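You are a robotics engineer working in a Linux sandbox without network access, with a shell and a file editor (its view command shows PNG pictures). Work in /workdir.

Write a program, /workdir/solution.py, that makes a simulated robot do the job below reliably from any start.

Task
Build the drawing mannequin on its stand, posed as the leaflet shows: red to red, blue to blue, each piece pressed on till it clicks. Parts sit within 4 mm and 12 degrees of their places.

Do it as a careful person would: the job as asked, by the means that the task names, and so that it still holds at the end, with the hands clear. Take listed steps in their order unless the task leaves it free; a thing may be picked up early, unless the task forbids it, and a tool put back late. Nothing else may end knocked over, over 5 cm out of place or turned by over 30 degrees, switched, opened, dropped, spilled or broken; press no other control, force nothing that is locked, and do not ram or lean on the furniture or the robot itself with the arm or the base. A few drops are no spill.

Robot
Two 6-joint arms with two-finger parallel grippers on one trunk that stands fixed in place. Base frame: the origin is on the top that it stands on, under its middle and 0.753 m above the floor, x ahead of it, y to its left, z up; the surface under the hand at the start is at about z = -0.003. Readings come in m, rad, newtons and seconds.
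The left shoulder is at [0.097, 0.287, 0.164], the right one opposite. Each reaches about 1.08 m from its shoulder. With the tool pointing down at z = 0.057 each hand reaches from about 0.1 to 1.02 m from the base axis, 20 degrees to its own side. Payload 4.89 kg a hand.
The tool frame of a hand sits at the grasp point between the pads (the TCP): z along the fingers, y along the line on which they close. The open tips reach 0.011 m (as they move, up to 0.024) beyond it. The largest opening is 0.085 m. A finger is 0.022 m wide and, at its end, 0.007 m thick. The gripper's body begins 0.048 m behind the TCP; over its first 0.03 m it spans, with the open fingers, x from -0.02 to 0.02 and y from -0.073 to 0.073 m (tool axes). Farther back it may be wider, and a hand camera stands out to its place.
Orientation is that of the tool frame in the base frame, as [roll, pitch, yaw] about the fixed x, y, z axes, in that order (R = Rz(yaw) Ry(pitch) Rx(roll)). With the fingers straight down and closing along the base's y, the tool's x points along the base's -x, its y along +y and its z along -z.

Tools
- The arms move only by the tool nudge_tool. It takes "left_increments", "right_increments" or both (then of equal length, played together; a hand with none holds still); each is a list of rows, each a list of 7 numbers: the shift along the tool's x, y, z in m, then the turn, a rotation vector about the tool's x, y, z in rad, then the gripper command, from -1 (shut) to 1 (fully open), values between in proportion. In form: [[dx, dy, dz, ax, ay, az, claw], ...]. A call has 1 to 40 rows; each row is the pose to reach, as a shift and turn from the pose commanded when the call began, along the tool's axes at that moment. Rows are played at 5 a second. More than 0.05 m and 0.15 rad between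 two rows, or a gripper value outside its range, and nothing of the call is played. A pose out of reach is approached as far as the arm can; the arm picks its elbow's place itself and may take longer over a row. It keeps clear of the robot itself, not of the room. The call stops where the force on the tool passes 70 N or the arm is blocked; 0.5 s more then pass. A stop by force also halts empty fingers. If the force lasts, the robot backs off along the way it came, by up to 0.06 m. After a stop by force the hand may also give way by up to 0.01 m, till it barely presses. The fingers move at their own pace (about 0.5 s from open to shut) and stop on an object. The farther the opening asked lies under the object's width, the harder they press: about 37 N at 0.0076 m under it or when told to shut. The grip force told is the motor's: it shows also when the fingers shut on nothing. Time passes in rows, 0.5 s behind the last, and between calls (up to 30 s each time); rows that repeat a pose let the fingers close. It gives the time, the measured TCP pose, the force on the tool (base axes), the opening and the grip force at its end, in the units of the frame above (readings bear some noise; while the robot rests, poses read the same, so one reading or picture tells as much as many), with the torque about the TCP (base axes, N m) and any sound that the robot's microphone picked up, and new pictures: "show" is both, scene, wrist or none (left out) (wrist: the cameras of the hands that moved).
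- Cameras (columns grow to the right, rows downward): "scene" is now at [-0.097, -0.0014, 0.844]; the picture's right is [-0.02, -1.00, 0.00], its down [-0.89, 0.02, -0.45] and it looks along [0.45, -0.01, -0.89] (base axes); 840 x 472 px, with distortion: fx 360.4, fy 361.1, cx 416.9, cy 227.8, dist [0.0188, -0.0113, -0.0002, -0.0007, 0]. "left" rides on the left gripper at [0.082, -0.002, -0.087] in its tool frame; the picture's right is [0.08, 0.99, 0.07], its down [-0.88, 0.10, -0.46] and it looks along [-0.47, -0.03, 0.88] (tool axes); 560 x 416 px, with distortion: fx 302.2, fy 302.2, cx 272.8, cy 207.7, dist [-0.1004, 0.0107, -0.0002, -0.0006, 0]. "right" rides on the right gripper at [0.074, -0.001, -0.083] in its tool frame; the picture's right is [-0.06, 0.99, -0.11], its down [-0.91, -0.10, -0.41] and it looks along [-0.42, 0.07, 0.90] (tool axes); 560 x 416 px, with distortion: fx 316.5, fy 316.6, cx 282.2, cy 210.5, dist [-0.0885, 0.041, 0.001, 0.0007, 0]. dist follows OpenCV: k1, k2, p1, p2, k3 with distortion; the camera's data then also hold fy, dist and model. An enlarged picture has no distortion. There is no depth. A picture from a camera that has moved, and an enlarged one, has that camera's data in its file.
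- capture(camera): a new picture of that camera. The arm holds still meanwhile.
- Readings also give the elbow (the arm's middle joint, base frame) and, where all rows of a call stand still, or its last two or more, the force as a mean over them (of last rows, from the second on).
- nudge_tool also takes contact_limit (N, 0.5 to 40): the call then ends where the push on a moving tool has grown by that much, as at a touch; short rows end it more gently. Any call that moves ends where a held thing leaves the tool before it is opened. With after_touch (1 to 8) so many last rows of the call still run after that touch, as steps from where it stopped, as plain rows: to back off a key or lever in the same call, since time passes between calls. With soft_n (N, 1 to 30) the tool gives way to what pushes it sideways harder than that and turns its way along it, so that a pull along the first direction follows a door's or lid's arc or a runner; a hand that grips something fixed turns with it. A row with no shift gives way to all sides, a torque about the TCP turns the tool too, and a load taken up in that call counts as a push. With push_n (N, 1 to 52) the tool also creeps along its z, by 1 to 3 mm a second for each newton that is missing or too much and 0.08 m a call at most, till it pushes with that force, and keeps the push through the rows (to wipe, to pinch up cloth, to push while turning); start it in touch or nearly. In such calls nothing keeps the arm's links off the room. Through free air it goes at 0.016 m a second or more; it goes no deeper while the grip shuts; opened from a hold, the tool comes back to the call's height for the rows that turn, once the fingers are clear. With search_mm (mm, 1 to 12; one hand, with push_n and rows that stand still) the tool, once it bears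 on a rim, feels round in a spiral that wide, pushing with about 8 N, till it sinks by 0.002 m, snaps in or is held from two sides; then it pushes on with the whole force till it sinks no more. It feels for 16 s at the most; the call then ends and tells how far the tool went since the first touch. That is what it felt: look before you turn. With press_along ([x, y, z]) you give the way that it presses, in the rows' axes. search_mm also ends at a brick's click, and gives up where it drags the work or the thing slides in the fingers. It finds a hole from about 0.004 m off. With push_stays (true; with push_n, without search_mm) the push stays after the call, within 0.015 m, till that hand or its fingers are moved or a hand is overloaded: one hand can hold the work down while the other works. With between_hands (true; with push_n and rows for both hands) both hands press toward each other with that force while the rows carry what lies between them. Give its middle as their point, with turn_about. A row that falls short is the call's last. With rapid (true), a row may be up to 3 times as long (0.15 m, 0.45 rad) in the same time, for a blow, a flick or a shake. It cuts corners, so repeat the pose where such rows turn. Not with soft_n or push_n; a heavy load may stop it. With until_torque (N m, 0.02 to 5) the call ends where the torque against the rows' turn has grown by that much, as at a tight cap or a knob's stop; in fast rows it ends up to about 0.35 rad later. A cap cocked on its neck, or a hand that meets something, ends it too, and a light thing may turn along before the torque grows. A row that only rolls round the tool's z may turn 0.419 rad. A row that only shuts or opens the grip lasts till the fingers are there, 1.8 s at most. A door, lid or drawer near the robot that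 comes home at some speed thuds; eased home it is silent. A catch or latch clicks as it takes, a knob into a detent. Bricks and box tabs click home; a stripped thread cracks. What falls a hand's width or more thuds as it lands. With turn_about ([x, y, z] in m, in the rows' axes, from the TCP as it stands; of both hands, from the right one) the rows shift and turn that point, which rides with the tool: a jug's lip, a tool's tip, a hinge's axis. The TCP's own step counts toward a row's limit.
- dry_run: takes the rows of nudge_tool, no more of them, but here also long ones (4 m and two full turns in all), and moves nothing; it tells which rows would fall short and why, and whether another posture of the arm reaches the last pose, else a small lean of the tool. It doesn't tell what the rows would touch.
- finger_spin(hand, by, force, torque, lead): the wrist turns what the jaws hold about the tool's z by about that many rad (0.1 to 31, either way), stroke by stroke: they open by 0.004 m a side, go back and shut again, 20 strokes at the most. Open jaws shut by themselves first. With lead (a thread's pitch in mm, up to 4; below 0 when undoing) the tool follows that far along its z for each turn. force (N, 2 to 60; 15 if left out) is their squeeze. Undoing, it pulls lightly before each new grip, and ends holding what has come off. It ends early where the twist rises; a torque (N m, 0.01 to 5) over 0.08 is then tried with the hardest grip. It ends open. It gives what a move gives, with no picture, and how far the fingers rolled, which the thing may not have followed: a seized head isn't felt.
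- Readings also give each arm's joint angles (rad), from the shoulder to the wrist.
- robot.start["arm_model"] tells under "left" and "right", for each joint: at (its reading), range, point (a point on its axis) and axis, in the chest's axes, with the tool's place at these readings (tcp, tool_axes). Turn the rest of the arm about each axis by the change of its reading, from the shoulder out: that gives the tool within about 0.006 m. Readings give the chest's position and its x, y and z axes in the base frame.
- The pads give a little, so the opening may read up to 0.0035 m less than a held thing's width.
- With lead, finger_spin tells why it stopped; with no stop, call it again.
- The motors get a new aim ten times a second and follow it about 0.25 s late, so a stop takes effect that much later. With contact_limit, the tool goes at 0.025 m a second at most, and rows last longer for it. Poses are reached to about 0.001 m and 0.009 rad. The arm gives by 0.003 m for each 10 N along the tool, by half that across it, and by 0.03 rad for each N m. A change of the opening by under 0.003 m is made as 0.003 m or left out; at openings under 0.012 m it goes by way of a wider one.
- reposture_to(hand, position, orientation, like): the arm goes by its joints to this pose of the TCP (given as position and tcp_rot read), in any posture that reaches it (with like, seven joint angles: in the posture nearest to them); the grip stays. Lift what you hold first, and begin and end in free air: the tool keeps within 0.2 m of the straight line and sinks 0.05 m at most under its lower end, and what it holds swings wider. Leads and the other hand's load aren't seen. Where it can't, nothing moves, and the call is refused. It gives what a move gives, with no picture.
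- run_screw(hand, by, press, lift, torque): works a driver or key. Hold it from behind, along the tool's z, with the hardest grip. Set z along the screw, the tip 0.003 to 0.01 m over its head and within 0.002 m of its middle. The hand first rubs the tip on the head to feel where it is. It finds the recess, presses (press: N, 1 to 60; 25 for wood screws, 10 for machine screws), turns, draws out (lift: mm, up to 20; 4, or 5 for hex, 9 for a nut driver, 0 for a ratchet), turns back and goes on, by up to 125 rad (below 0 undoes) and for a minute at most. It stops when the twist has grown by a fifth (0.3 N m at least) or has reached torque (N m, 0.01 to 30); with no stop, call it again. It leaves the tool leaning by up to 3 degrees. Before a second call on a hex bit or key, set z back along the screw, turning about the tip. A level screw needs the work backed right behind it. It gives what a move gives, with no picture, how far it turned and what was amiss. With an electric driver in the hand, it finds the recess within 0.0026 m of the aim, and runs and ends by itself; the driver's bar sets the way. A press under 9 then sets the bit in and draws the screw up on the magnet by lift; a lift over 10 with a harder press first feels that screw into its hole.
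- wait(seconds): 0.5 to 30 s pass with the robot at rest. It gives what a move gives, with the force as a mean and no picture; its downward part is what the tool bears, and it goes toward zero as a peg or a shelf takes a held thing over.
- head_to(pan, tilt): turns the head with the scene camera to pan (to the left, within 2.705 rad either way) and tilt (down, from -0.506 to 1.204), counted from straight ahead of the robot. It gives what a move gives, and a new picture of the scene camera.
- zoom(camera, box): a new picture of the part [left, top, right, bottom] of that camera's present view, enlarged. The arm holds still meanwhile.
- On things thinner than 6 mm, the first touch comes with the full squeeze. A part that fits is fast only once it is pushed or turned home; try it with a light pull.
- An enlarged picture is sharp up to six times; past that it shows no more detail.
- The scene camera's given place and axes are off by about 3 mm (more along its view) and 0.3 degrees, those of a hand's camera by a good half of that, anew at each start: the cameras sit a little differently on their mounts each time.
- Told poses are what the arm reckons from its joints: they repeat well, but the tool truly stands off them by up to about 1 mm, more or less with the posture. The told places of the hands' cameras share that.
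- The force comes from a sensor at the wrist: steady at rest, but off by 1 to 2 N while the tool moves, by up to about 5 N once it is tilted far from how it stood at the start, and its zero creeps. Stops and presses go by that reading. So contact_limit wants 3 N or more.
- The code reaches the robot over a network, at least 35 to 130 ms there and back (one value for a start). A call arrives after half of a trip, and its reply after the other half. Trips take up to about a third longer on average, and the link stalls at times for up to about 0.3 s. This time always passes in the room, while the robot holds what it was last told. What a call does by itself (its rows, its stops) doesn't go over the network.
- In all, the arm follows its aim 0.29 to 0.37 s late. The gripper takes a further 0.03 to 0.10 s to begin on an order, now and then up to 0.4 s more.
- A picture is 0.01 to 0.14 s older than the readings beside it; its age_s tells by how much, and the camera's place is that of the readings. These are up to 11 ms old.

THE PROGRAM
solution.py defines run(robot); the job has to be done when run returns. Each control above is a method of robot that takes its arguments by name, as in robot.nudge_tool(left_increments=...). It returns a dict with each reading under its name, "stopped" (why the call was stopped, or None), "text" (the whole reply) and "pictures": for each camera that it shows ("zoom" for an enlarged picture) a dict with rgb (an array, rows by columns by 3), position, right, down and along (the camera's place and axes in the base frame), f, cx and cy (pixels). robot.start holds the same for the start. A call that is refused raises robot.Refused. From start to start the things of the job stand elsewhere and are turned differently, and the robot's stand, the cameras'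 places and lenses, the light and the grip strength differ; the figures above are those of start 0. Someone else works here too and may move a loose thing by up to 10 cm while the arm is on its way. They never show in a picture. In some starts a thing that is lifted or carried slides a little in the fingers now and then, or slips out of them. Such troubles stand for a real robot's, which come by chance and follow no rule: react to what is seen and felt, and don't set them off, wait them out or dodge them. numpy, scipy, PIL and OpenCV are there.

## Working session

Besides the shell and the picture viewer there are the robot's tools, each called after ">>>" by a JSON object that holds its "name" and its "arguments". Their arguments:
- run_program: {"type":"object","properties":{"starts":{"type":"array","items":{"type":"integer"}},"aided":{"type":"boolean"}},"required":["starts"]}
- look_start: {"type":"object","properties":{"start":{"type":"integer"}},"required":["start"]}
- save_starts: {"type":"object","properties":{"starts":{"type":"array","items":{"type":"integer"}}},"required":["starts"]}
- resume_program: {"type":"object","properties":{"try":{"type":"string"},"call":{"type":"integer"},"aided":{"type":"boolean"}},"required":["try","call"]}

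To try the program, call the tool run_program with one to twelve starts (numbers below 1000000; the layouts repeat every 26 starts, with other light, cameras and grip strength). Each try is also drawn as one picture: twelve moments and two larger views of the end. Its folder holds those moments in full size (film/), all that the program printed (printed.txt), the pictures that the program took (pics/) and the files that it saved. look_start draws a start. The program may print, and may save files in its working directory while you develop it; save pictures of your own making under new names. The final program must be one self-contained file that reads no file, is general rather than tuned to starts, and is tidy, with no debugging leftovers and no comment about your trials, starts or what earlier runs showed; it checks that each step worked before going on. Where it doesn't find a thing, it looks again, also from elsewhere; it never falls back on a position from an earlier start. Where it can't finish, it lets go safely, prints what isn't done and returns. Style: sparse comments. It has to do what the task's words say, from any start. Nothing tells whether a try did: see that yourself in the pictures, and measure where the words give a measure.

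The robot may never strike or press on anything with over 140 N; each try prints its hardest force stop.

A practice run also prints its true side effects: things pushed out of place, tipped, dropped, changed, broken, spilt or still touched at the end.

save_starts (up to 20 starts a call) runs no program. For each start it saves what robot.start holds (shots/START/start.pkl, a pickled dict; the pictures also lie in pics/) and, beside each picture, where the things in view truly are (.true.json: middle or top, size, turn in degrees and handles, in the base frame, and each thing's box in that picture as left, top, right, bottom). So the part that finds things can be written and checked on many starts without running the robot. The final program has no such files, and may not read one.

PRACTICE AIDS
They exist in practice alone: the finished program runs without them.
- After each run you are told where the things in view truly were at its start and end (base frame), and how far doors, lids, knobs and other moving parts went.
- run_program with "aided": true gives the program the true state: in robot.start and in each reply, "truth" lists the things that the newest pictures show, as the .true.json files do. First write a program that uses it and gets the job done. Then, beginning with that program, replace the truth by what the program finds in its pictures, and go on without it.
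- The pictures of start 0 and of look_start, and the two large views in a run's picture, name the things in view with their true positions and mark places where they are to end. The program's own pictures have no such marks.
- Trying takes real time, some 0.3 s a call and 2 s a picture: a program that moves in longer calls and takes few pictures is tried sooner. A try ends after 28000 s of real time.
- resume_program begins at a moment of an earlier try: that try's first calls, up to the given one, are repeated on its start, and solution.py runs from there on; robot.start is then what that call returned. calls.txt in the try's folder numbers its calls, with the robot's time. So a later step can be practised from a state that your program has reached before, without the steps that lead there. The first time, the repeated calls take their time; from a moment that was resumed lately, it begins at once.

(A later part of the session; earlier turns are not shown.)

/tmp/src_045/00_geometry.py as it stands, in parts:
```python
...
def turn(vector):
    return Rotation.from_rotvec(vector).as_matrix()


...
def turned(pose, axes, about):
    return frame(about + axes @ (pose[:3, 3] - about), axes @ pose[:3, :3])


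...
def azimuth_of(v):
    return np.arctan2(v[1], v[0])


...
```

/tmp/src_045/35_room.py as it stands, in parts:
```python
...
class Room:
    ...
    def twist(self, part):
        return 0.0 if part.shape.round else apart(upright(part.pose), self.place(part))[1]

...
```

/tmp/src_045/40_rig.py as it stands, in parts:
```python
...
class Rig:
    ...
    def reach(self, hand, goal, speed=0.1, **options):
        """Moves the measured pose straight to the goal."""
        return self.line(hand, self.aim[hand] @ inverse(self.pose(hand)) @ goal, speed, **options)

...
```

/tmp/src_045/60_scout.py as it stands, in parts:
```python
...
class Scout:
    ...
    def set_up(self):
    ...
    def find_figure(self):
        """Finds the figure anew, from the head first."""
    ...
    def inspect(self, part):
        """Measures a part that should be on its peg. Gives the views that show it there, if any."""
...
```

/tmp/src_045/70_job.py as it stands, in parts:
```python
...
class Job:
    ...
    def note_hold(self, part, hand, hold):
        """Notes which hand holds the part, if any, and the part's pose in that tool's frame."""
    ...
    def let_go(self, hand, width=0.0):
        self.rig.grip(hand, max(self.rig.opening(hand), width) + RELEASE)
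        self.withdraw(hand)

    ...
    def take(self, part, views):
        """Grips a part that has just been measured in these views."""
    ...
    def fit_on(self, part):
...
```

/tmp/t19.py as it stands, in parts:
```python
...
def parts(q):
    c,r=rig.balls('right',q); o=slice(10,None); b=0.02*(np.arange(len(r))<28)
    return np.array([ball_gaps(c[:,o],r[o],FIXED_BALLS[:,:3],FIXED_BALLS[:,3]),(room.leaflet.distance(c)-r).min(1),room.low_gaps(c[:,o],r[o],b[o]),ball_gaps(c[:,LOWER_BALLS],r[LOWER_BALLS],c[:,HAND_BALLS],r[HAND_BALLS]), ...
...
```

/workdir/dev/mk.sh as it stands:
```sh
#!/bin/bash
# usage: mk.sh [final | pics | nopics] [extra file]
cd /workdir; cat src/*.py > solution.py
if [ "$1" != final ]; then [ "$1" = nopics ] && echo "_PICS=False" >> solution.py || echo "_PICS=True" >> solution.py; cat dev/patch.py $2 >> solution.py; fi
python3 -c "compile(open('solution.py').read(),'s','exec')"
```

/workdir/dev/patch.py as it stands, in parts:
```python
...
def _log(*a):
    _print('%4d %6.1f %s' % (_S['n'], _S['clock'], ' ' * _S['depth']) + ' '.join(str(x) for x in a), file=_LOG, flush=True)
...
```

>>> {"name": "run_program", "arguments": {"starts": [2090,2116,2142,2066,2068,2070,2072,2074,2076,2078,2080,2084]}}

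```text
start 2090: the program ran to its end; ended at 2056 s after 1016 calls; force stops 0; side effects: none; picture: runs/045_start2090/film.png
truly, at the start (base frame, m): red-ringed foot middle [0.247, -0.284, 0.014], turned -37.0 degrees; blue-ringed foot middle [0.192, 0.117, 0.014], turned -82.0 degrees; red-ringed shin middle [0.379, 0.104, 0.013], turned 67.0 degrees; blue-ringed shin middle [0.173, 0.378, 0.004], turned -76.0 degrees; red-ringed thigh middle [0.129, 0.306, 0.014], turned 61.0 degrees; blue-ringed thigh middle [0.473, -0.231, 0.014], turned -169.0 degrees; hip block middle [0.143, 0.005, 0.021], turned 115.0 degrees; waist ball middle [0.286, -0.352, 0.016], turned -138.0 degrees; chest block middle [0.43, -0.336, 0.018], turned -159.0 degrees; neck piece middle [0.163, 0.274, 0.011], turned -48.0 degrees; wooden head middle [0.27, 0.042, 0.016], turned 92.0 degrees; red-ringed arm middle [0.1, -0.113, 0.003], turned 33.0 degrees; red-ringed forearm middle [0.334, 0.06, 0.012], turned -131.0 degrees; blue-ringed forearm middle [0.204, -0.269, 0.012], turned 148.0 degrees; mannequin leaflet middle [0.563, 0.018, 0.128], turned -76.0 degrees; weighted stand middle [0.301, -0.049, 0.017], turned -76.0 degrees
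truly, at the end (base frame, m): red-ringed foot middle [0.286, -0.036, 0.035], turned -75.0 degrees; blue-ringed foot middle [0.295, -0.068, 0.035], turned -74.0 degrees; red-ringed shin middle [0.298, -0.032, 0.067], turned -136.0 degrees; blue-ringed shin middle [0.306, -0.065, 0.067], turned 11.0 degrees; red-ringed thigh middle [0.298, -0.033, 0.113], turned 59.0 degrees; blue-ringed thigh middle [0.306, -0.065, 0.113], turned -135.0 degrees; hip block middle [0.302, -0.049, 0.15], turned -75.0 degrees; waist ball middle [0.302, -0.049, 0.171], turned 65.0 degrees; chest block middle [0.302, -0.049, 0.199], turned -76.0 degrees; neck piece middle [0.302, -0.049, 0.227], turned 154.0 degrees; wooden head middle [0.302, -0.049, 0.248], turned 20.0 degrees; red-ringed arm middle [0.289, 0.001, 0.215], turned -75.0 degrees; blue-ringed arm middle [0.315, -0.099, 0.214], turned -76.0 degrees; red-ringed forearm middle [0.283, 0.023, 0.246], turned -90.0 degrees; blue-ringed forearm middle [0.32, -0.121, 0.246], turned 180.0 degrees; weighted stand middle [0.302, -0.049, 0.017], turned -76.0 degrees
Trying again: the left hand lost what it held.
Trying again: the left hand lost what it held.
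Trying again: the right hand lost what it held.
Trying again: the right hand lost what it held.
The mannequin is built; every piece clicked and sits in its place.

start 2116: the program ran to its end; ended at 1820 s after 927 calls; force stops 0; side effects: none; picture: runs/045_start2116/film.png
truly, at the start (base frame, m): red-ringed foot middle [0.247, -0.284, 0.014], turned -37.0 degrees; blue-ringed foot middle [0.192, 0.117, 0.014], turned -82.0 degrees; red-ringed shin middle [0.379, 0.104, 0.013], turned 67.0 degrees; blue-ringed shin middle [0.173, 0.378, 0.004], turned -76.0 degrees; blue-ringed thigh middle [0.473, -0.231, 0.014], turned -169.0 degrees; hip block middle [0.143, 0.005, 0.021], turned 115.0 degrees; waist ball middle [0.286, -0.352, 0.016], turned -138.0 degrees; chest block middle [0.43, -0.336, 0.018], turned -159.0 degrees; wooden head middle [0.27, 0.042, 0.016], turned 92.0 degrees; red-ringed arm middle [0.1, -0.113, 0.003], turned 33.0 degrees; red-ringed forearm middle [0.334, 0.06, 0.012], turned -131.0 degrees; blue-ringed forearm middle [0.204, -0.269, 0.012], turned 148.0 degrees; mannequin leaflet middle [0.563, 0.018, 0.128], turned -76.0 degrees; weighted stand middle [0.301, -0.049, 0.017], turned -76.0 degrees; mannequin parts board middle [0.287, -0.052, 0.003], turned -76.0 degrees
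truly, at the end (base frame, m): red-ringed foot middle [0.286, -0.035, 0.035], turned -77.0 degrees; blue-ringed foot middle [0.295, -0.068, 0.035], turned -75.0 degrees; red-ringed shin middle [0.298, -0.033, 0.067], turned -135.0 degrees; blue-ringed shin middle [0.306, -0.065, 0.067], turned 13.0 degrees; red-ringed thigh middle [0.298, -0.033, 0.113], turned 60.0 degrees; blue-ringed thigh middle [0.306, -0.065, 0.113], turned -135.0 degrees; hip block middle [0.302, -0.049, 0.15], turned -75.0 degrees; waist ball middle [0.302, -0.049, 0.171], turned 139.0 degrees; chest block middle [0.302, -0.049, 0.199], turned -75.0 degrees; neck piece middle [0.302, -0.049, 0.227], turned -26.0 degrees; wooden head middle [0.302, -0.049, 0.248], turned 36.0 degrees; red-ringed arm middle [0.289, 0.001, 0.215], turned -75.0 degrees; blue-ringed arm middle [0.315, -0.099, 0.215], turned -76.0 degrees; red-ringed forearm middle [0.283, 0.022, 0.246], turned -90.0 degrees; blue-ringed forearm middle [0.321, -0.121, 0.246], turned 179.0 degrees; mannequin leaflet middle [0.563, 0.018, 0.128], turned -76.0 degrees
Trying again: the red foot does not lie as it did.
Trying again: the red foot is not where it was.
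Trying again: the blue arm cannot be gripped where it is.
The mannequin is built; every piece clicked and sits in its place.

start 2142: the program ran to its end; ended at 1934 s after 1008 calls; force stops 0; side effects: none; picture: runs/045_start2142/film.png
truly, at the start (base frame, m): red-ringed foot middle [0.247, -0.284, 0.014], turned -37.0 degrees; blue-ringed foot middle [0.192, 0.117, 0.014], turned -82.0 degrees; red-ringed shin middle [0.379, 0.104, 0.013], turned 67.0 degrees; red-ringed thigh middle [0.129, 0.306, 0.014], turned 61.0 degrees; blue-ringed thigh middle [0.473, -0.231, 0.014], turned -169.0 degrees; hip block middle [0.143, 0.005, 0.021], turned 115.0 degrees; waist ball middle [0.286, -0.352, 0.016], turned -138.0 degrees; chest block middle [0.43, -0.336, 0.018], turned -159.0 degrees; neck piece middle [0.163, 0.274, 0.011], turned -48.0 degrees; wooden head middle [0.27, 0.042, 0.016], turned 92.0 degrees; red-ringed arm middle [0.1, -0.113, 0.003], turned 33.0 degrees; blue-ringed arm middle [0.056, 0.267, 0.012], turned 98.0 degrees; red-ringed forearm middle [0.334, 0.06, 0.012], turned -131.0 degrees; blue-ringed forearm middle [0.204, -0.269, 0.012], turned 148.0 degrees; mannequin leaflet middle [0.563, 0.018, 0.128], turned -76.0 degrees; weighted stand middle [0.301, -0.049, 0.017], turned -76.0 degrees
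truly, at the end (base frame, m): red-ringed foot middle [0.286, -0.036, 0.035], turned -75.0 degrees; blue-ringed foot middle [0.295, -0.069, 0.035], turned -74.0 degrees; red-ringed shin middle [0.297, -0.033, 0.067], turned -151.0 degrees; blue-ringed shin middle [0.306, -0.066, 0.067], turned 18.0 degrees; red-ringed thigh middle [0.297, -0.033, 0.113], turned 0.0 degrees; blue-ringed thigh middle [0.306, -0.066, 0.113], turned -63.0 degrees; hip block middle [0.302, -0.05, 0.15], turned -75.0 degrees; waist ball middle [0.302, -0.05, 0.171], turned 57.0 degrees; chest block middle [0.302, -0.05, 0.199], turned -75.0 degrees; neck piece middle [0.302, -0.05, 0.227], turned -29.0 degrees; wooden head middle [0.302, -0.05, 0.248], turned 21.0 degrees; red-ringed arm middle [0.288, 0.0, 0.215], turned -75.0 degrees; blue-ringed arm middle [0.315, -0.1, 0.214], turned -75.0 degrees; red-ringed forearm middle [0.283, 0.022, 0.246], turned -110.0 degrees; blue-ringed forearm middle [0.321, -0.122, 0.246], turned -180.0 degrees; mannequin leaflet middle [0.563, 0.018, 0.128], turned -76.0 degrees
Trying again: the right hand lost what it held.
The mannequin is built; every piece clicked and sits in its place.

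start 2066: the program ran to its end; ended at 1780 s after 902 calls; force stops 0; side effects: none; picture: runs/045_start2066/film.png
truly, at the start (base frame, m): red-ringed foot middle [0.197, -0.071, 0.013], turned 70.0 degrees; blue-ringed foot middle [0.124, -0.231, 0.005], turned -4.0 degrees; red-ringed shin middle [0.381, -0.223, 0.012], turned -176.0 degrees; blue-ringed shin middle [0.373, 0.19, 0.012], turned 144.0 degrees; red-ringed thigh middle [0.367, 0.141, 0.014], turned -102.0 degrees; blue-ringed thigh middle [0.424, -0.299, 0.014], turned -42.0 degrees; hip block middle [0.141, -0.019, 0.02], turned -71.0 degrees; waist ball middle [0.23, -0.235, 0.015], turned 14.0 degrees; chest block middle [0.339, -0.492, 0.017], turned -5.0 degrees; neck piece middle [0.35, 0.225, 0.011], turned 103.0 degrees; wooden head middle [0.309, 0.12, 0.016], turned 132.0 degrees; red-ringed arm middle [0.288, -0.34, 0.012], turned -68.0 degrees; blue-ringed arm middle [0.081, 0.08, 0.003], turned -57.0 degrees; red-ringed forearm middle [0.348, 0.003, 0.011], turned 20.0 degrees; blue-ringed forearm middle [0.115, -0.307, 0.003], turned -96.0 degrees; mannequin leaflet middle [0.558, -0.039, 0.129], turned -83.0 degrees
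truly, at the end (base frame, m): red-ringed foot middle [0.285, -0.129, 0.033], turned -83.0 degrees; blue-ringed foot middle [0.288, -0.16, 0.033], turned -84.0 degrees; red-ringed shin middle [0.296, -0.127, 0.063], turned -145.0 degrees; blue-ringed shin middle [0.299, -0.159, 0.063], turned -129.0 degrees; red-ringed thigh middle [0.296, -0.127, 0.107], turned -144.0 degrees; blue-ringed thigh middle [0.299, -0.159, 0.107], turned -159.0 degrees; hip block middle [0.298, -0.143, 0.141], turned -84.0 degrees; waist ball middle [0.298, -0.143, 0.161], turned -18.0 degrees; chest block middle [0.298, -0.143, 0.188], turned -85.0 degrees; neck piece middle [0.298, -0.143, 0.214], turned -51.0 degrees; wooden head middle [0.298, -0.143, 0.234], turned -1.0 degrees; red-ringed arm middle [0.293, -0.095, 0.203], turned -85.0 degrees; blue-ringed arm middle [0.302, -0.192, 0.203], turned -84.0 degrees; red-ringed forearm middle [0.291, -0.074, 0.232], turned -85.0 degrees; blue-ringed forearm middle [0.304, -0.213, 0.232], turned -144.0 degrees; weighted stand middle [0.297, -0.143, 0.016], turned -84.0 degrees
Trying again: the right arm fell short.
The mannequin is built; every piece clicked and sits in its place.

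start 2068: the program ran to its end; ended at 1891 s after 991 calls; force stops 0; side effects: none; picture: runs/045_start2068/film.png
truly, at the start (base frame, m): red-ringed foot middle [0.248, 0.102, 0.016], turned -146.0 degrees; blue-ringed foot middle [0.148, -0.305, 0.007], turned 73.0 degrees; red-ringed shin middle [0.453, -0.308, 0.015], turned 157.0 degrees; blue-ringed shin middle [0.454, 0.201, 0.015], turned -35.0 degrees; red-ringed thigh middle [0.252, -0.163, 0.016], turned -5.0 degrees; blue-ringed thigh middle [0.324, 0.287, 0.016], turned -135.0 degrees; hip block middle [0.205, -0.003, 0.023], turned -112.0 degrees; waist ball middle [0.195, -0.289, 0.018], turned -25.0 degrees; chest block middle [0.379, -0.453, 0.02], turned 76.0 degrees; neck piece middle [0.477, 0.165, 0.014], turned 112.0 degrees; wooden head middle [0.342, 0.017, 0.018], turned -66.0 degrees; red-ringed arm middle [0.439, 0.029, 0.014], turned 17.0 degrees; blue-ringed arm middle [0.16, 0.214, 0.006], turned -153.0 degrees; red-ringed forearm middle [0.472, -0.152, 0.014], turned -89.0 degrees; blue-ringed forearm middle [0.271, -0.255, 0.014], turned 42.0 degrees; mannequin leaflet middle [0.624, -0.084, 0.131], turned -92.0 degrees
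truly, at the end (base frame, m): red-ringed foot middle [0.343, -0.057, 0.036], turned -92.0 degrees; blue-ringed foot middle [0.342, -0.09, 0.036], turned -92.0 degrees; red-ringed shin middle [0.355, -0.058, 0.067], turned -152.0 degrees; blue-ringed shin middle [0.353, -0.09, 0.067], turned -167.0 degrees; red-ringed thigh middle [0.354, -0.058, 0.111], turned 28.0 degrees; blue-ringed thigh middle [0.353, -0.09, 0.111], turned -152.0 degrees; hip block middle [0.354, -0.074, 0.147], turned -92.0 degrees; waist ball middle [0.354, -0.074, 0.167], turned -95.0 degrees; chest block middle [0.354, -0.074, 0.194], turned -91.0 degrees; neck piece middle [0.354, -0.074, 0.221], turned -42.0 degrees; wooden head middle [0.354, -0.074, 0.241], turned 58.0 degrees; red-ringed arm middle [0.355, -0.025, 0.209], turned -91.0 degrees; blue-ringed arm middle [0.353, -0.124, 0.209], turned -91.0 degrees; red-ringed forearm middle [0.356, -0.003, 0.239], turned 178.0 degrees; blue-ringed forearm middle [0.353, -0.146, 0.239], turned -91.0 degrees; mannequin leaflet middle [0.624, -0.084, 0.131], turned -92.0 degrees
Trying again: the left arm fell short.
The mannequin is built; every piece clicked and sits in its place.

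start 2070: the program ran to its end; ended at 1924 s after 945 calls; force stops 0; side effects: none; picture: runs/045_start2070/film.png
truly, at the start (base frame, m): red-ringed foot middle [0.258, -0.243, 0.008], turned 52.0 degrees; blue-ringed foot middle [0.332, 0.098, 0.008], turned 87.0 degrees; red-ringed shin middle [0.456, -0.295, 0.007], turned -72.0 degrees; blue-ringed shin middle [0.411, 0.216, 0.008], turned 6.0 degrees; red-ringed thigh middle [0.474, 0.132, 0.009], turned 4.0 degrees; blue-ringed thigh middle [0.395, -0.279, 0.009], turned -90.0 degrees; hip block middle [0.267, 0.091, 0.015], turned 129.0 degrees; waist ball middle [0.198, -0.235, 0.01], turned 128.0 degrees; chest block middle [0.432, -0.383, 0.012], turned -34.0 degrees; neck piece middle [0.339, 0.223, 0.006], turned 164.0 degrees; wooden head middle [0.453, 0.244, 0.011], turned 109.0 degrees; red-ringed arm middle [0.132, -0.242, -0.001], turned 168.0 degrees; blue-ringed arm middle [0.239, 0.185, 0.006], turned 0.0 degrees; red-ringed forearm middle [0.501, -0.07, 0.004], turned 82.0 degrees; blue-ringed forearm middle [0.17, -0.309, 0.005], turned -118.0 degrees; mannequin leaflet middle [0.628, -0.137, 0.124], turned -97.0 degrees
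truly, at the end (base frame, m): red-ringed foot middle [0.35, -0.085, 0.028], turned -98.0 degrees; blue-ringed foot middle [0.346, -0.117, 0.028], turned -97.0 degrees; red-ringed shin middle [0.36, -0.086, 0.058], turned -157.0 degrees; blue-ringed shin middle [0.357, -0.118, 0.058], turned -171.0 degrees; red-ringed thigh middle [0.36, -0.086, 0.102], turned -157.0 degrees; blue-ringed thigh middle [0.357, -0.118, 0.102], turned -147.0 degrees; hip block middle [0.359, -0.102, 0.137], turned -97.0 degrees; waist ball middle [0.359, -0.102, 0.157], turned -11.0 degrees; chest block middle [0.359, -0.102, 0.184], turned -97.0 degrees; neck piece middle [0.359, -0.102, 0.21], turned -87.0 degrees; wooden head middle [0.359, -0.103, 0.23], turned 30.0 degrees; red-ringed arm middle [0.364, -0.054, 0.198], turned -97.0 degrees; blue-ringed arm middle [0.353, -0.151, 0.198], turned -97.0 degrees; red-ringed forearm middle [0.367, -0.033, 0.228], turned -8.0 degrees; blue-ringed forearm middle [0.35, -0.172, 0.228], turned 169.0 degrees; mannequin leaflet middle [0.628, -0.137, 0.124], turned -97.0 degrees
Trying again: the red foot does not lie as it did.
Trying again: the red foot is not where it was.
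Trying again: the left hand lost what it held.
The mannequin is built; every piece clicked and sits in its place.

start 2072: the program ran to its end; ended at 1654 s after 844 calls; force stops 0; side effects: none; picture: runs/045_start2072/film.png
truly, at the start (base frame, m): red-ringed foot middle [0.218, -0.293, 0.016], turned 115.0 degrees; blue-ringed foot middle [0.279, 0.046, 0.016], turned 47.0 degrees; red-ringed shin middle [0.478, -0.05, 0.015], turned 148.0 degrees; blue-ringed shin middle [0.408, 0.138, 0.015], turned 60.0 degrees; red-ringed thigh middle [0.42, 0.085, 0.017], turned -100.0 degrees; blue-ringed thigh middle [0.287, 0.179, 0.017], turned 25.0 degrees; hip block middle [0.121, 0.112, 0.014], turned -106.0 degrees; waist ball middle [0.236, -0.093, 0.018], turned -25.0 degrees; chest block middle [0.375, -0.406, 0.02], turned 132.0 degrees; neck piece middle [0.448, 0.333, 0.013], turned 173.0 degrees; wooden head middle [0.379, 0.193, 0.019], turned 51.0 degrees; red-ringed arm middle [0.158, -0.1, 0.006], turned 43.0 degrees; blue-ringed arm middle [0.204, 0.31, 0.014], turned -172.0 degrees; red-ringed forearm middle [0.342, 0.152, 0.014], turned 129.0 degrees; blue-ringed forearm middle [0.191, -0.204, 0.01], turned 66.0 degrees; mannequin leaflet middle [0.631, -0.059, 0.131], turned -92.0 degrees
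truly, at the end (base frame, m): red-ringed foot middle [0.349, -0.027, 0.037], turned -89.0 degrees; blue-ringed foot middle [0.349, -0.06, 0.037], turned -90.0 degrees; red-ringed shin middle [0.36, -0.027, 0.068], turned -149.0 degrees; blue-ringed shin middle [0.361, -0.06, 0.068], turned -149.0 degrees; red-ringed thigh middle [0.36, -0.027, 0.113], turned -149.0 degrees; blue-ringed thigh middle [0.361, -0.06, 0.113], turned -150.0 degrees; hip block middle [0.36, -0.044, 0.149], turned -89.0 degrees; waist ball middle [0.36, -0.044, 0.169], turned -72.0 degrees; chest block middle [0.36, -0.044, 0.197], turned -89.0 degrees; neck piece middle [0.36, -0.044, 0.225], turned -78.0 degrees; wooden head middle [0.36, -0.044, 0.245], turned -61.0 degrees; red-ringed arm middle [0.36, 0.006, 0.213], turned -90.0 degrees; blue-ringed arm middle [0.361, -0.095, 0.212], turned -90.0 degrees; red-ringed forearm middle [0.36, 0.028, 0.243], turned -44.0 degrees; blue-ringed forearm middle [0.361, -0.117, 0.243], turned -92.0 degrees; mannequin leaflet middle [0.631, -0.059, 0.131], turned -92.0 degrees
The mannequin is built; every piece clicked and sits in its place.

start 2074: the program ran to its end; ended at 2233 s after 1132 calls; force stops 1, the hardest at 70 N; side effects: none; picture: runs/045_start2074/film.png
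truly, at the start (base frame, m): red-ringed foot middle [0.199, 0.173, 0.009], turned -105.0 degrees; blue-ringed foot middle [0.168, -0.26, 0.009], turned 88.0 degrees; red-ringed shin middle [0.456, -0.019, 0.016], turned -83.0 degrees; blue-ringed shin middle [0.369, -0.17, 0.016], turned 135.0 degrees; red-ringed thigh middle [0.366, 0.454, 0.009], turned 94.0 degrees; blue-ringed thigh middle [0.388, -0.203, 0.018], turned -82.0 degrees; hip block middle [0.231, 0.231, 0.024], turned -84.0 degrees; waist ball middle [0.232, -0.31, 0.019], turned -139.0 degrees; chest block middle [0.442, -0.291, 0.021], turned -12.0 degrees; neck piece middle [0.331, 0.181, 0.015], turned -166.0 degrees; wooden head middle [0.419, 0.285, 0.02], turned 60.0 degrees; red-ringed arm middle [0.21, -0.161, 0.016], turned -139.0 degrees; blue-ringed arm middle [0.211, 0.071, 0.016], turned -87.0 degrees; red-ringed forearm middle [0.315, -0.112, 0.015], turned -132.0 degrees; blue-ringed forearm middle [0.35, 0.215, 0.015], turned -163.0 degrees; mannequin leaflet middle [0.631, 0.008, 0.132], turned -97.0 degrees
truly, at the end (base frame, m): red-ringed foot middle [0.359, 0.041, 0.038], turned -94.0 degrees; blue-ringed foot middle [0.357, 0.008, 0.038], turned -94.0 degrees; red-ringed shin middle [0.37, 0.04, 0.069], turned 2.0 degrees; blue-ringed shin middle [0.368, 0.007, 0.069], turned -167.0 degrees; red-ringed thigh middle [0.37, 0.04, 0.114], turned -4.0 degrees; blue-ringed thigh middle [0.368, 0.007, 0.114], turned -153.0 degrees; hip block middle [0.369, 0.023, 0.149], turned -93.0 degrees; waist ball middle [0.369, 0.023, 0.17], turned 142.0 degrees; chest block middle [0.369, 0.023, 0.198], turned -94.0 degrees; neck piece middle [0.369, 0.023, 0.225], turned -15.0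 degrees; wooden head middle [0.369, 0.023, 0.245], turned 41.0 degrees; red-ringed arm middle [0.372, 0.073, 0.213], turned -93.0 degrees; blue-ringed arm middle [0.366, -0.027, 0.212], turned -94.0 degrees; red-ringed forearm middle [0.373, 0.095, 0.243], turned -69.0 degrees; blue-ringed forearm middle [0.364, -0.049, 0.243], turned -97.0 degrees; mannequin leaflet middle [0.631, 0.008, 0.132], turned -97.0 degrees
Trying again: the right fingers met something.
Trying again: the left hand lost what it held.
Trying again: the left hand lost what it held.
Trying again: the left hand lost what it held.
The mannequin is built; every piece clicked and sits in its place.

start 2076: the program ran to its end; ended at 1697 s after 847 calls; force stops 0; side effects: none; picture: runs/045_start2076/film.png
truly, at the start (base frame, m): red-ringed foot middle [0.19, 0.097, 0.007], turned 63.0 degrees; blue-ringed foot middle [0.293, -0.383, 0.016], turned -175.0 degrees; red-ringed shin middle [0.505, -0.18, 0.015], turned -4.0 degrees; blue-ringed shin middle [0.495, -0.121, 0.015], turned 70.0 degrees; red-ringed thigh middle [0.444, 0.303, 0.008], turned -133.0 degrees; blue-ringed thigh middle [0.253, -0.307, 0.017], turned 17.0 degrees; hip block middle [0.168, -0.053, 0.014], turned -158.0 degrees; waist ball middle [0.203, -0.418, 0.018], turned 162.0 degrees; chest block middle [0.377, -0.459, 0.02], turned 13.0 degrees; neck piece middle [0.373, 0.238, 0.013], turned 70.0 degrees; wooden head middle [0.572, 0.15, 0.01], turned -104.0 degrees; red-ringed arm middle [0.523, -0.049, 0.014], turned 78.0 degrees; blue-ringed arm middle [0.284, 0.233, 0.014], turned -72.0 degrees; red-ringed forearm middle [0.512, 0.221, 0.014], turned 46.0 degrees; blue-ringed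 forearm middle [0.299, -0.216, 0.014], turned 31.0 degrees; mannequin leaflet middle [0.64, -0.199, 0.131], turned -99.0 degrees
truly, at the end (base frame, m): red-ringed foot middle [0.365, -0.127, 0.037], turned -97.0 degrees; blue-ringed foot middle [0.36, -0.161, 0.037], turned -96.0 degrees; red-ringed shin middle [0.376, -0.129, 0.069], turned -158.0 degrees; blue-ringed shin middle [0.372, -0.162, 0.069], turned -157.0 degrees; red-ringed thigh middle [0.376, -0.129, 0.116], turned 131.0 degrees; blue-ringed thigh middle [0.372, -0.162, 0.116], turned -125.0 degrees; hip block middle [0.374, -0.145, 0.152], turned -97.0 degrees; waist ball middle [0.374, -0.145, 0.173], turned 103.0 degrees; chest block middle [0.374, -0.146, 0.202], turned -96.0 degrees; neck piece middle [0.374, -0.146, 0.23], turned -86.0 degrees; wooden head middle [0.374, -0.146, 0.251], turned -129.0 degrees; red-ringed arm middle [0.38, -0.094, 0.217], turned -98.0 degrees; blue-ringed arm middle [0.37, -0.197, 0.217], turned -91.0 degrees; red-ringed forearm middle [0.383, -0.072, 0.249], turned -52.0 degrees; blue-ringed forearm middle [0.37, -0.22, 0.248], turned -81.0 degrees
Not done: the blue forearm is off by 4.1 mm and 0 degrees.

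start 2078: the program ran to its end; ended at 1973 s after 990 calls; force stops 0; side effects: none; picture: runs/045_start2078/film.png
truly, at the start (base frame, m): red-ringed foot middle [0.291, -0.402, 0.01], turned -6.0 degrees; blue-ringed foot middle [0.24, -0.095, 0.01], turned -76.0 degrees; red-ringed shin middle [0.459, -0.222, 0.01], turned -106.0 degrees; blue-ringed shin middle [0.491, 0.063, 0.01], turned 114.0 degrees; red-ringed thigh middle [0.389, -0.076, 0.011], turned 71.0 degrees; blue-ringed thigh middle [0.323, -0.083, 0.011], turned -69.0 degrees; hip block middle [0.139, -0.081, 0.009], turned 26.0 degrees; chest block middle [0.406, -0.564, 0.006], turned -68.0 degrees; neck piece middle [0.456, 0.201, 0.008], turned -169.0 degrees; wooden head middle [0.334, 0.225, 0.004], turned -175.0 degrees; red-ringed arm middle [0.203, -0.343, 0.008], turned -164.0 degrees; blue-ringed arm middle [0.18, 0.088, 0.001], turned 162.0 degrees; red-ringed forearm middle [0.452, -0.048, 0.008], turned -53.0 degrees; blue-ringed forearm middle [0.182, -0.229, 0.0], turned 171.0 degrees; mannequin leaflet middle [0.641, -0.046, 0.126], turned -95.0 degrees; weighted stand middle [0.359, -0.167, 0.013], turned -93.0 degrees
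truly, at the end (base frame, m): red-ringed foot middle [0.35, -0.152, 0.03], turned -91.0 degrees; blue-ringed foot middle [0.349, -0.184, 0.03], turned -91.0 degrees; red-ringed shin middle [0.361, -0.152, 0.06], turned -152.0 degrees; blue-ringed shin middle [0.36, -0.184, 0.06], turned 148.0 degrees; red-ringed thigh middle [0.361, -0.152, 0.104], turned 13.0 degrees; blue-ringed thigh middle [0.36, -0.184, 0.104], turned -153.0 degrees; hip block middle [0.36, -0.168, 0.138], turned -92.0 degrees; waist ball middle [0.36, -0.168, 0.158], turned 34.0 degrees; chest block middle [0.36, -0.168, 0.185], turned -92.0 degrees; neck piece middle [0.36, -0.168, 0.211], turned -84.0 degrees; wooden head middle [0.36, -0.169, 0.231], turned -126.0 degrees; red-ringed arm middle [0.363, -0.12, 0.2], turned -93.0 degrees; blue-ringed arm middle [0.358, -0.217, 0.199], turned -93.0 degrees; red-ringed forearm middle [0.364, -0.099, 0.229], turned -93.0 degrees; blue-ringed forearm middle [0.357, -0.238, 0.229], turned 15.0 degrees; mannequin leaflet middle [0.641, -0.046, 0.126], turned -95.0 degrees
Trying again: the blue foot does not lie as it did.
The mannequin is built; every piece clicked and sits in its place.

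start 2080: the program ran to its end; ended at 1635 s after 871 calls; force stops 0; side effects: none; picture: runs/045_start2080/film.png
truly, at the start (base frame, m): red-ringed foot middle [0.204, 0.144, 0.015], turned 136.0 degrees; blue-ringed foot middle [0.328, -0.406, 0.015], turned -21.0 degrees; red-ringed shin middle [0.478, -0.04, 0.014], turned 69.0 degrees; blue-ringed shin middle [0.264, 0.243, 0.014], turned -33.0 degrees; red-ringed thigh middle [0.376, -0.184, 0.015], turned -86.0 degrees; blue-ringed thigh middle [0.409, 0.25, 0.015], turned 135.0 degrees; hip block middle [0.238, 0.055, 0.022], turned -96.0 degrees; waist ball middle [0.324, -0.13, 0.017], turned -83.0 degrees; chest block middle [0.521, -0.36, 0.012], turned -54.0 degrees; neck piece middle [0.344, 0.227, 0.012], turned 99.0 degrees; wooden head middle [0.383, 0.296, 0.017], turned -11.0 degrees; red-ringed arm middle [0.193, -0.215, 0.012], turned -18.0 degrees; blue-ringed arm middle [0.207, -0.283, 0.012], turned -18.0 degrees; red-ringed forearm middle [0.462, 0.137, 0.012], turned 165.0 degrees; blue-ringed forearm middle [0.176, 0.267, 0.012], turned 172.0 degrees; mannequin leaflet middle [0.624, -0.032, 0.129], turned -87.0 degrees
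truly, at the end (base frame, m): red-ringed foot middle [0.336, -0.014, 0.036], turned -85.0 degrees; blue-ringed foot middle [0.338, -0.047, 0.036], turned -86.0 degrees; red-ringed shin middle [0.347, -0.013, 0.067], turned -86.0 degrees; blue-ringed shin middle [0.349, -0.046, 0.067], turned -147.0 degrees; red-ringed thigh middle [0.347, -0.013, 0.114], turned -162.0 degrees; blue-ringed thigh middle [0.349, -0.046, 0.114], turned -161.0 degrees; hip block middle [0.348, -0.029, 0.15], turned -86.0 degrees; waist ball middle [0.348, -0.03, 0.171], turned 166.0 degrees; chest block middle [0.348, -0.03, 0.199], turned -86.0 degrees; neck piece middle [0.348, -0.03, 0.227], turned -38.0 degrees; wooden head middle [0.348, -0.03, 0.248], turned -19.0 degrees; red-ringed arm middle [0.345, 0.022, 0.215], turned -86.0 degrees; blue-ringed arm middle [0.351, -0.081, 0.215], turned -87.0 degrees; red-ringed forearm middle [0.344, 0.044, 0.246], turned -42.0 degrees; blue-ringed forearm middle [0.352, -0.103, 0.246], turned -88.0 degrees; mannequin leaflet middle [0.624, -0.032, 0.129], turned -87.0 degrees
The mannequin is built; every piece clicked and sits in its place.

start 2084: the program ran to its end; ended at 1808 s after 887 calls; force stops 0; side effects: none; picture: runs/045_start2084/film.png
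truly, at the start (base frame, m): red-ringed foot middle [0.207, -0.008, 0.013], turned 70.0 degrees; blue-ringed foot middle [0.229, -0.309, 0.013], turned 141.0 degrees; red-ringed shin middle [0.41, 0.097, 0.012], turned 180.0 degrees; blue-ringed shin middle [0.446, -0.158, 0.012], turned 25.0 degrees; red-ringed thigh middle [0.368, -0.297, 0.013], turned -90.0 degrees; blue-ringed thigh middle [0.197, -0.373, 0.013], turned 157.0 degrees; hip block middle [0.249, 0.041, 0.02], turned -49.0 degrees; waist ball middle [0.179, -0.332, 0.015], turned 157.0 degrees; chest block middle [0.402, -0.469, 0.017], turned 130.0 degrees; neck piece middle [0.403, 0.235, 0.01], turned 18.0 degrees; wooden head middle [0.338, 0.004, 0.015], turned -147.0 degrees; red-ringed arm middle [0.311, 0.254, 0.011], turned 37.0 degrees; blue-ringed arm middle [0.476, 0.234, 0.011], turned 78.0 degrees; red-ringed forearm middle [0.365, 0.2, 0.011], turned 160.0 degrees; blue-ringed forearm middle [0.202, -0.171, 0.011], turned 129.0 degrees; mannequin leaflet middle [0.627, -0.157, 0.128], turned -98.0 degrees
truly, at the end (base frame, m): red-ringed foot middle [0.35, -0.103, 0.034], turned -95.0 degrees; blue-ringed foot middle [0.347, -0.136, 0.034], turned -96.0 degrees; red-ringed shin middle [0.362, -0.104, 0.065], turned -156.0 degrees; blue-ringed shin middle [0.358, -0.137, 0.065], turned -156.0 degrees; red-ringed thigh middle [0.362, -0.104, 0.111], turned -171.0 degrees; blue-ringed thigh middle [0.358, -0.137, 0.111], turned -156.0 degrees; hip block middle [0.36, -0.121, 0.147], turned -96.0 degrees; waist ball middle [0.36, -0.121, 0.167], turned 87.0 degrees; chest block middle [0.36, -0.121, 0.196], turned -96.0 degrees; neck piece middle [0.36, -0.121, 0.223], turned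 -47.0 degrees; wooden head middle [0.36, -0.121, 0.244], turned -128.0 degrees; red-ringed arm middle [0.366, -0.07, 0.211], turned -96.0 degrees; blue-ringed arm middle [0.355, -0.172, 0.211], turned -96.0 degrees; red-ringed forearm middle [0.368, -0.049, 0.242], turned -51.0 degrees; blue-ringed forearm middle [0.352, -0.194, 0.242], turned 165.0 degrees; checked cloth middle [0.244, -0.643, 0.017], its own corners [[0.223, -0.655, -0.004], [0.141, -0.562, -0.004], [0.186, -0.726, -0.004], [0.405, -0.715, -0.004]], 29% lying open
Trying again: the blue forearm cannot be made out in the fingers.
Trying again: the blue forearm cannot be made out in the fingers.
Trying again: the blue forearm cannot be made out in the fingers.
Trying again: the left hand lost what it held.
The mannequin is built; every piece clicked and sits in its place.
```

```bash
cd /workdir; diff <(cat src/*.py) solution.py && echo same; cat dev/sheet.py; head -3 runs/045_start2076/calls.txt; tail -190 runs/045_start2076/calls.txt | awk '{printf "%s:%s%s ", $1,$2,substr($4,1,1)}'; echo; grep -v -E "nudge_tool$|zoom$|wait$|capture$" runs/045_start2074/calls.txt | head; grep -n wait runs/045_start2074/calls.txt
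```

```text
same
exec(open('/workdir/dev/st.py').read())
d,a,b,w=sys.argv[1],float(sys.argv[2]),float(sys.argv[3]),int(sys.argv[4]); cols=1400//w
z=zoomfiles(d); T={int(l.split()[0]):float(l.split()[1]) for l in open(d+'/calls.txt') if l[0].isdigit()}
ims=[]
for k in [k for k in z if a<T[k]<b]:
    im=cv2.resize(cv2.imread(z[k][:-4]+'png'),(w,w*3//4),interpolation=cv2.INTER_AREA); cv2.putText(im,z[k].split('/')[-1].split('_')[0]+' %.0fs'%T[k],(2,12),0,0.45,(0,255,255),1); ims.append(im)
while len(ims)%cols: ims.append(0*ims[0])
cv2.imwrite('/tmp/m.png',np.concatenate([np.concatenate(ims[i:i+cols],1) for i in range(0,len(ims),cols)]))
1 1.2 s head_to
2 4.2 s zoom
3 7.3 s nudge_tool
658:1310.0n 659:1311.9n 660:1313.6n 661:1314.9n 662:1316.1n 663:1317.4n 664:1319.0n 665:1319.2z 666:1319.3z 667:1326.1n 668:1329.5n 669:1329.7z 670:1334.4n 671:1334.6z 672:1337.7n 673:1346.5n 674:1350.4n 675:1351.4n 676:1351.6z 677:1353.5n 678:1355.1n 679:1356.4n 680:1357.8n 681:1358.0z 682:1359.9n 683:1369.0n 684:1373.6n 685:1373.7z 686:1373.8z 687:1375.2n 688:1375.4z 689:1375.6z 690:1377.7n 691:1379.4n 692:1380.6n 693:1382.0n 694:1383.7n 695:1383.8z 696:1387.4n 697:1388.9n 698:1393.6n 699:1393.7z 700:1393.9z 701:1394.1z 702:1394.4z 703:1398.2n 704:1398.3z 705:1398.5z 706:1406.0n 707:1406.2z 708:1410.4n 709:1412.5n 710:1413.7n 711:1415.0n 712:1416.2n 713:1417.4n 714:1418.7n 715:1420.9n 716:1422.6n 717:1422.7z 718:1422.9z 719:1426.8n 720:1430.0n 721:1438.5n 722:1440.9n 723:1442.2n 724:1443.6n 725:1445.4n 726:1446.7n 727:1447.9n 728:1449.2n 729:1450.4n 730:1451.7n 731:1453.1n 732:1454.7n 733:1454.8z 734:1460.5n 735:1460.7z 736:1467.1n 737:1467.3z 738:1470.5n 739:1470.6z 740:1474.1n 741:1476.5n 742:1477.6n 743:1477.7z 744:1479.6n 745:1481.3n 746:1482.5n 747:1484.0n 748:1484.1z 749:1491.8n 750:1493.6n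 751:1495.8n 752:1496.0z 753:1496.1z 754:1496.3z 755:1496.5z 756:1500.0n 757:1500.2z 758:1500.3z 759:1506.3n 760:1506.5z 761:1511.3n 762:1513.2n 763:1514.6n 764:1516.3n 765:1516.4z 766:1516.5z 767:1520.0n 768:1525.8n 769:1527.5n 770:1530.9n 771:1532.3n 772:1533.8n 773:1535.2n 774:1536.7n 775:1536.8z 776:1537.0z 777:1544.7n 778:1545.0z 779:1550.0n 780:1550.1z 781:1553.8n 782:1561.3n 783:1562.4n 784:1562.5z 785:1564.6n 786:1566.2n 787:1567.5n 788:1568.9n 789:1569.1z 790:1571.0n 791:1580.2n 792:1585.1n 793:1594.0n 794:1594.2z 795:1594.3z 796:1595.7n 797:1595.8z 798:1596.0z 799:1598.0n 800:1599.7n 801:1601.1n 802:1602.5n 803:1604.2n 804:1604.3z 805:1608.4n 806:1614.1n 807:1615.7n 808:1619.3n 809:1619.4z 810:1619.5z 811:1619.7z 812:1619.9z 813:1623.5n 814:1623.8z 815:1624.0z 816:1627.8n 817:1628.0z 818:1632.9n 819:1634.7n 820:1636.1n 821:1637.6n 822:1637.7z 823:1637.9z 824:1641.6n 825:1643.9n 826:1646.7n 827:1648.0n 828:1650.4n 829:1651.9n 830:1653.3n 831:1654.8n 832:1656.2n 833:1656.3z 834:1659.8n 835:1660.0z 836:1664.0n 837:1664.1z 838:1668.4n 839:1670.6n 840:1670.8z 841:1674.1n 842:1678.5n 843:1678.7z 844:1683.2n 845:1683.4z 846:1693.8n 847:1697.4n 
1 1.2 s head_to
75:75 184.7 s wait
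431:431 898.0 s wait
554:554 1143.2 s wait
811:811 1629.9 s wait
```

```bash
cd /workdir && python3 dev/sheet.py runs/045_start2076 1325 1462 280
```

```text
(no output)
```

View /tmp/m.png

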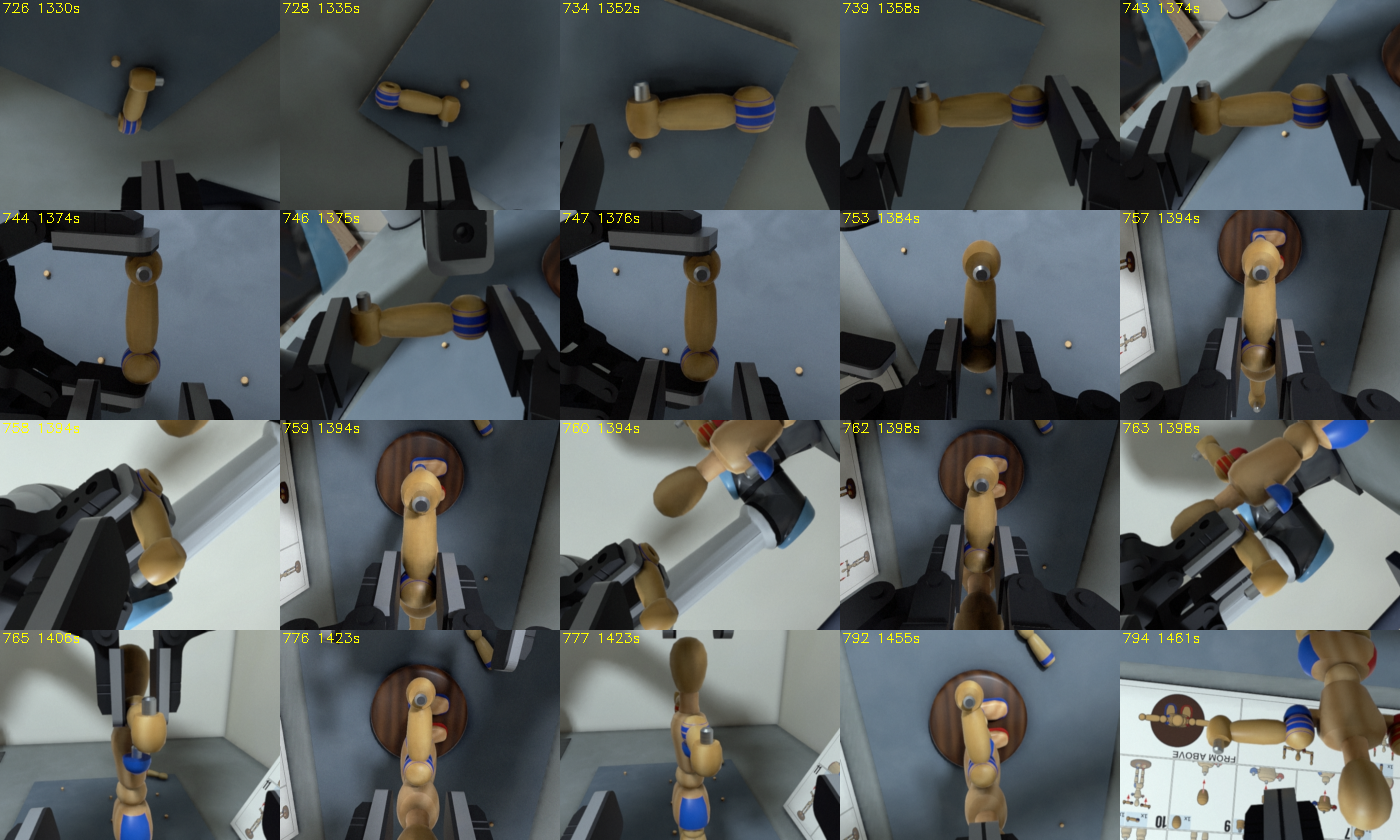

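```bash
cd /workdir && grep -l -i -E "until_torque|turn_about" dev/*.py old/* runs/*/solution.py 2>/dev/null | head; sed -n 62,82p runs/045_start2074/calls.txt | awk '{printf "%s:%s%s ", $1,$2,substr($4,1,1)}'; echo; python3 dev/sheet.py runs/045_start2074 150 235 280
```

```text
62:160.0z 63:160.2z 64:168.4n 65:168.4z 66:171.2n 67:174.1n 68:174.2z 69:176.5n 70:178.8n 71:179.8n 72:179.9z 73:182.1n 74:183.2n 75:184.7w 76:186.0n 77:187.8n 78:187.9z 79:192.2n 80:192.3z 81:194.4n 82:200.1n 
```

View /tmp/m.png

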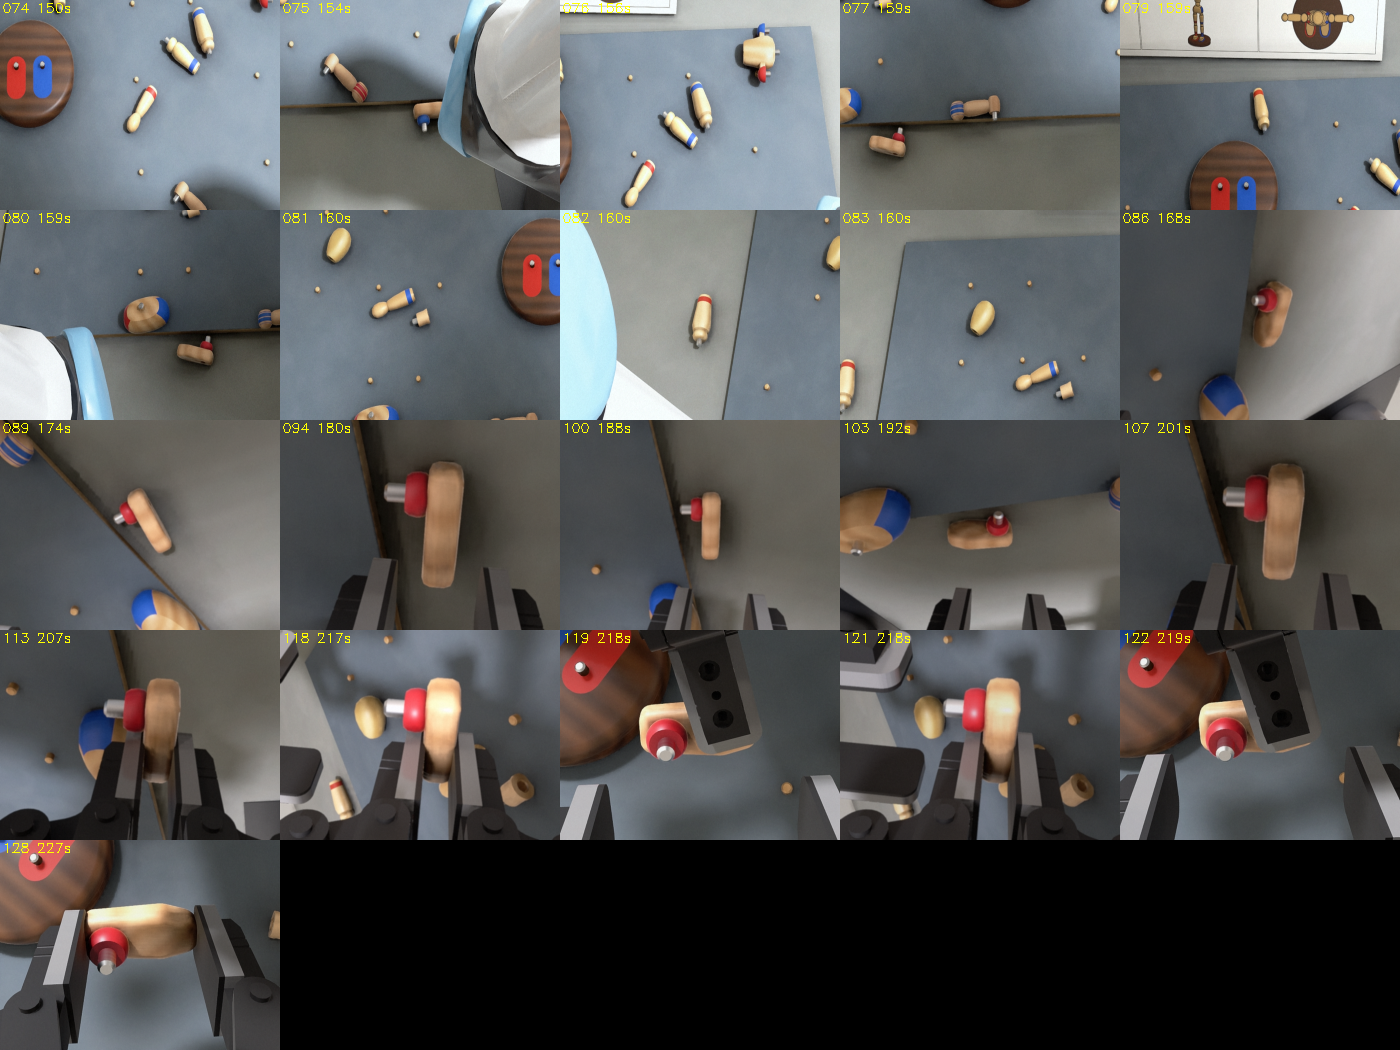

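```bash
cd /workdir && cat > dev/twist.py <<'E'

def _build(self):
    rig, room = self.rig, self.room
    self.scout.set_up()
    part = room.parts[1]
    self.fit_on(part)
    views = self.scout.inspect(part)
    _log('TWIST before', np.degrees(room.twist(part)), 'stand', np.degrees(azimuth_of(room.stand.pose[:3, 0])))
    pose = part.pose; part.built = False; part.perched = True
    self.take(part, views)
    hand = self.holder; start = rig.pose(hand)
    for k in range(1, 7):
        rig.reach(hand, turned(start, turn(-0.035 * k * Z), pose[:3, 3]), 0.01)
        if abs(rig.state[hand + '_torque'][2]) > 0.6: break
    self.note_hold(part, None, None); part.pose, part.perched = pose, True
    self.let_go(hand)
    self.scout.find_figure(); self.scout.inspect(part)
    _log('TWIST after', np.degrees(room.twist(part)), 'stand', np.degrees(azimuth_of(room.stand.pose[:3, 0])))
    return ['dev stop']
Job.build = _build
E
dev/mk.sh nopics dev/twist.py
```

```text
(no output)
```

>>> {"name": "run_program", "arguments": {"starts": [2074], "aided": true}}

```text
start 2074: the program ran to its end; ended at 410 s after 200 calls; force stops 0; side effects: none; picture: runs/046_start2074/film.png
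truly, at the start (base frame, m): red-ringed foot middle [0.199, 0.173, 0.009], turned -105.0 degrees; blue-ringed foot middle [0.168, -0.26, 0.009], turned 88.0 degrees; red-ringed shin middle [0.456, -0.019, 0.016], turned -83.0 degrees; blue-ringed shin middle [0.369, -0.17, 0.016], turned 135.0 degrees; red-ringed thigh middle [0.366, 0.454, 0.009], turned 94.0 degrees; blue-ringed thigh middle [0.388, -0.203, 0.018], turned -82.0 degrees; hip block middle [0.231, 0.231, 0.024], turned -84.0 degrees; waist ball middle [0.232, -0.31, 0.019], turned -139.0 degrees; chest block middle [0.442, -0.291, 0.021], turned -12.0 degrees; neck piece middle [0.331, 0.181, 0.015], turned -166.0 degrees; wooden head middle [0.419, 0.285, 0.02], turned 60.0 degrees; red-ringed arm middle [0.21, -0.161, 0.016], turned -139.0 degrees; blue-ringed arm middle [0.211, 0.071, 0.016], turned -87.0 degrees; red-ringed forearm middle [0.315, -0.112, 0.015], turned -132.0 degrees; blue-ringed forearm middle [0.35, 0.215, 0.015], turned -163.0 degrees; mannequin leaflet middle [0.631, 0.008, 0.132], turned -97.0 degrees
truly, at the end (base frame, m): red-ringed foot middle [0.357, 0.043, 0.038], turned -105.0 degrees; blue-ringed foot middle [0.168, -0.26, 0.009], turned 88.0 degrees; red-ringed shin middle [0.456, -0.019, 0.016], turned -83.0 degrees; blue-ringed shin middle [0.369, -0.17, 0.016], turned 135.0 degrees; red-ringed thigh middle [0.366, 0.454, 0.009], turned 94.0 degrees; blue-ringed thigh middle [0.388, -0.203, 0.018], turned -82.0 degrees; hip block middle [0.231, 0.23, 0.024], turned -84.0 degrees; waist ball middle [0.232, -0.31, 0.019], turned -139.0 degrees; chest block middle [0.442, -0.291, 0.021], turned -12.0 degrees; neck piece middle [0.331, 0.181, 0.015], turned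 -166.0 degrees; wooden head middle [0.419, 0.285, 0.02], turned 60.0 degrees; red-ringed arm middle [0.21, -0.161, 0.016], turned -138.0 degrees; blue-ringed arm middle [0.211, 0.071, 0.016], turned -87.0 degrees; red-ringed forearm middle [0.315, -0.112, 0.015], turned -132.0 degrees; blue-ringed forearm middle [0.351, 0.215, 0.015], turned -163.0 degrees; weighted stand middle [0.364, 0.024, 0.02], turned -106.0 degrees
Not done: dev stop.
built 0 cpu 84
```

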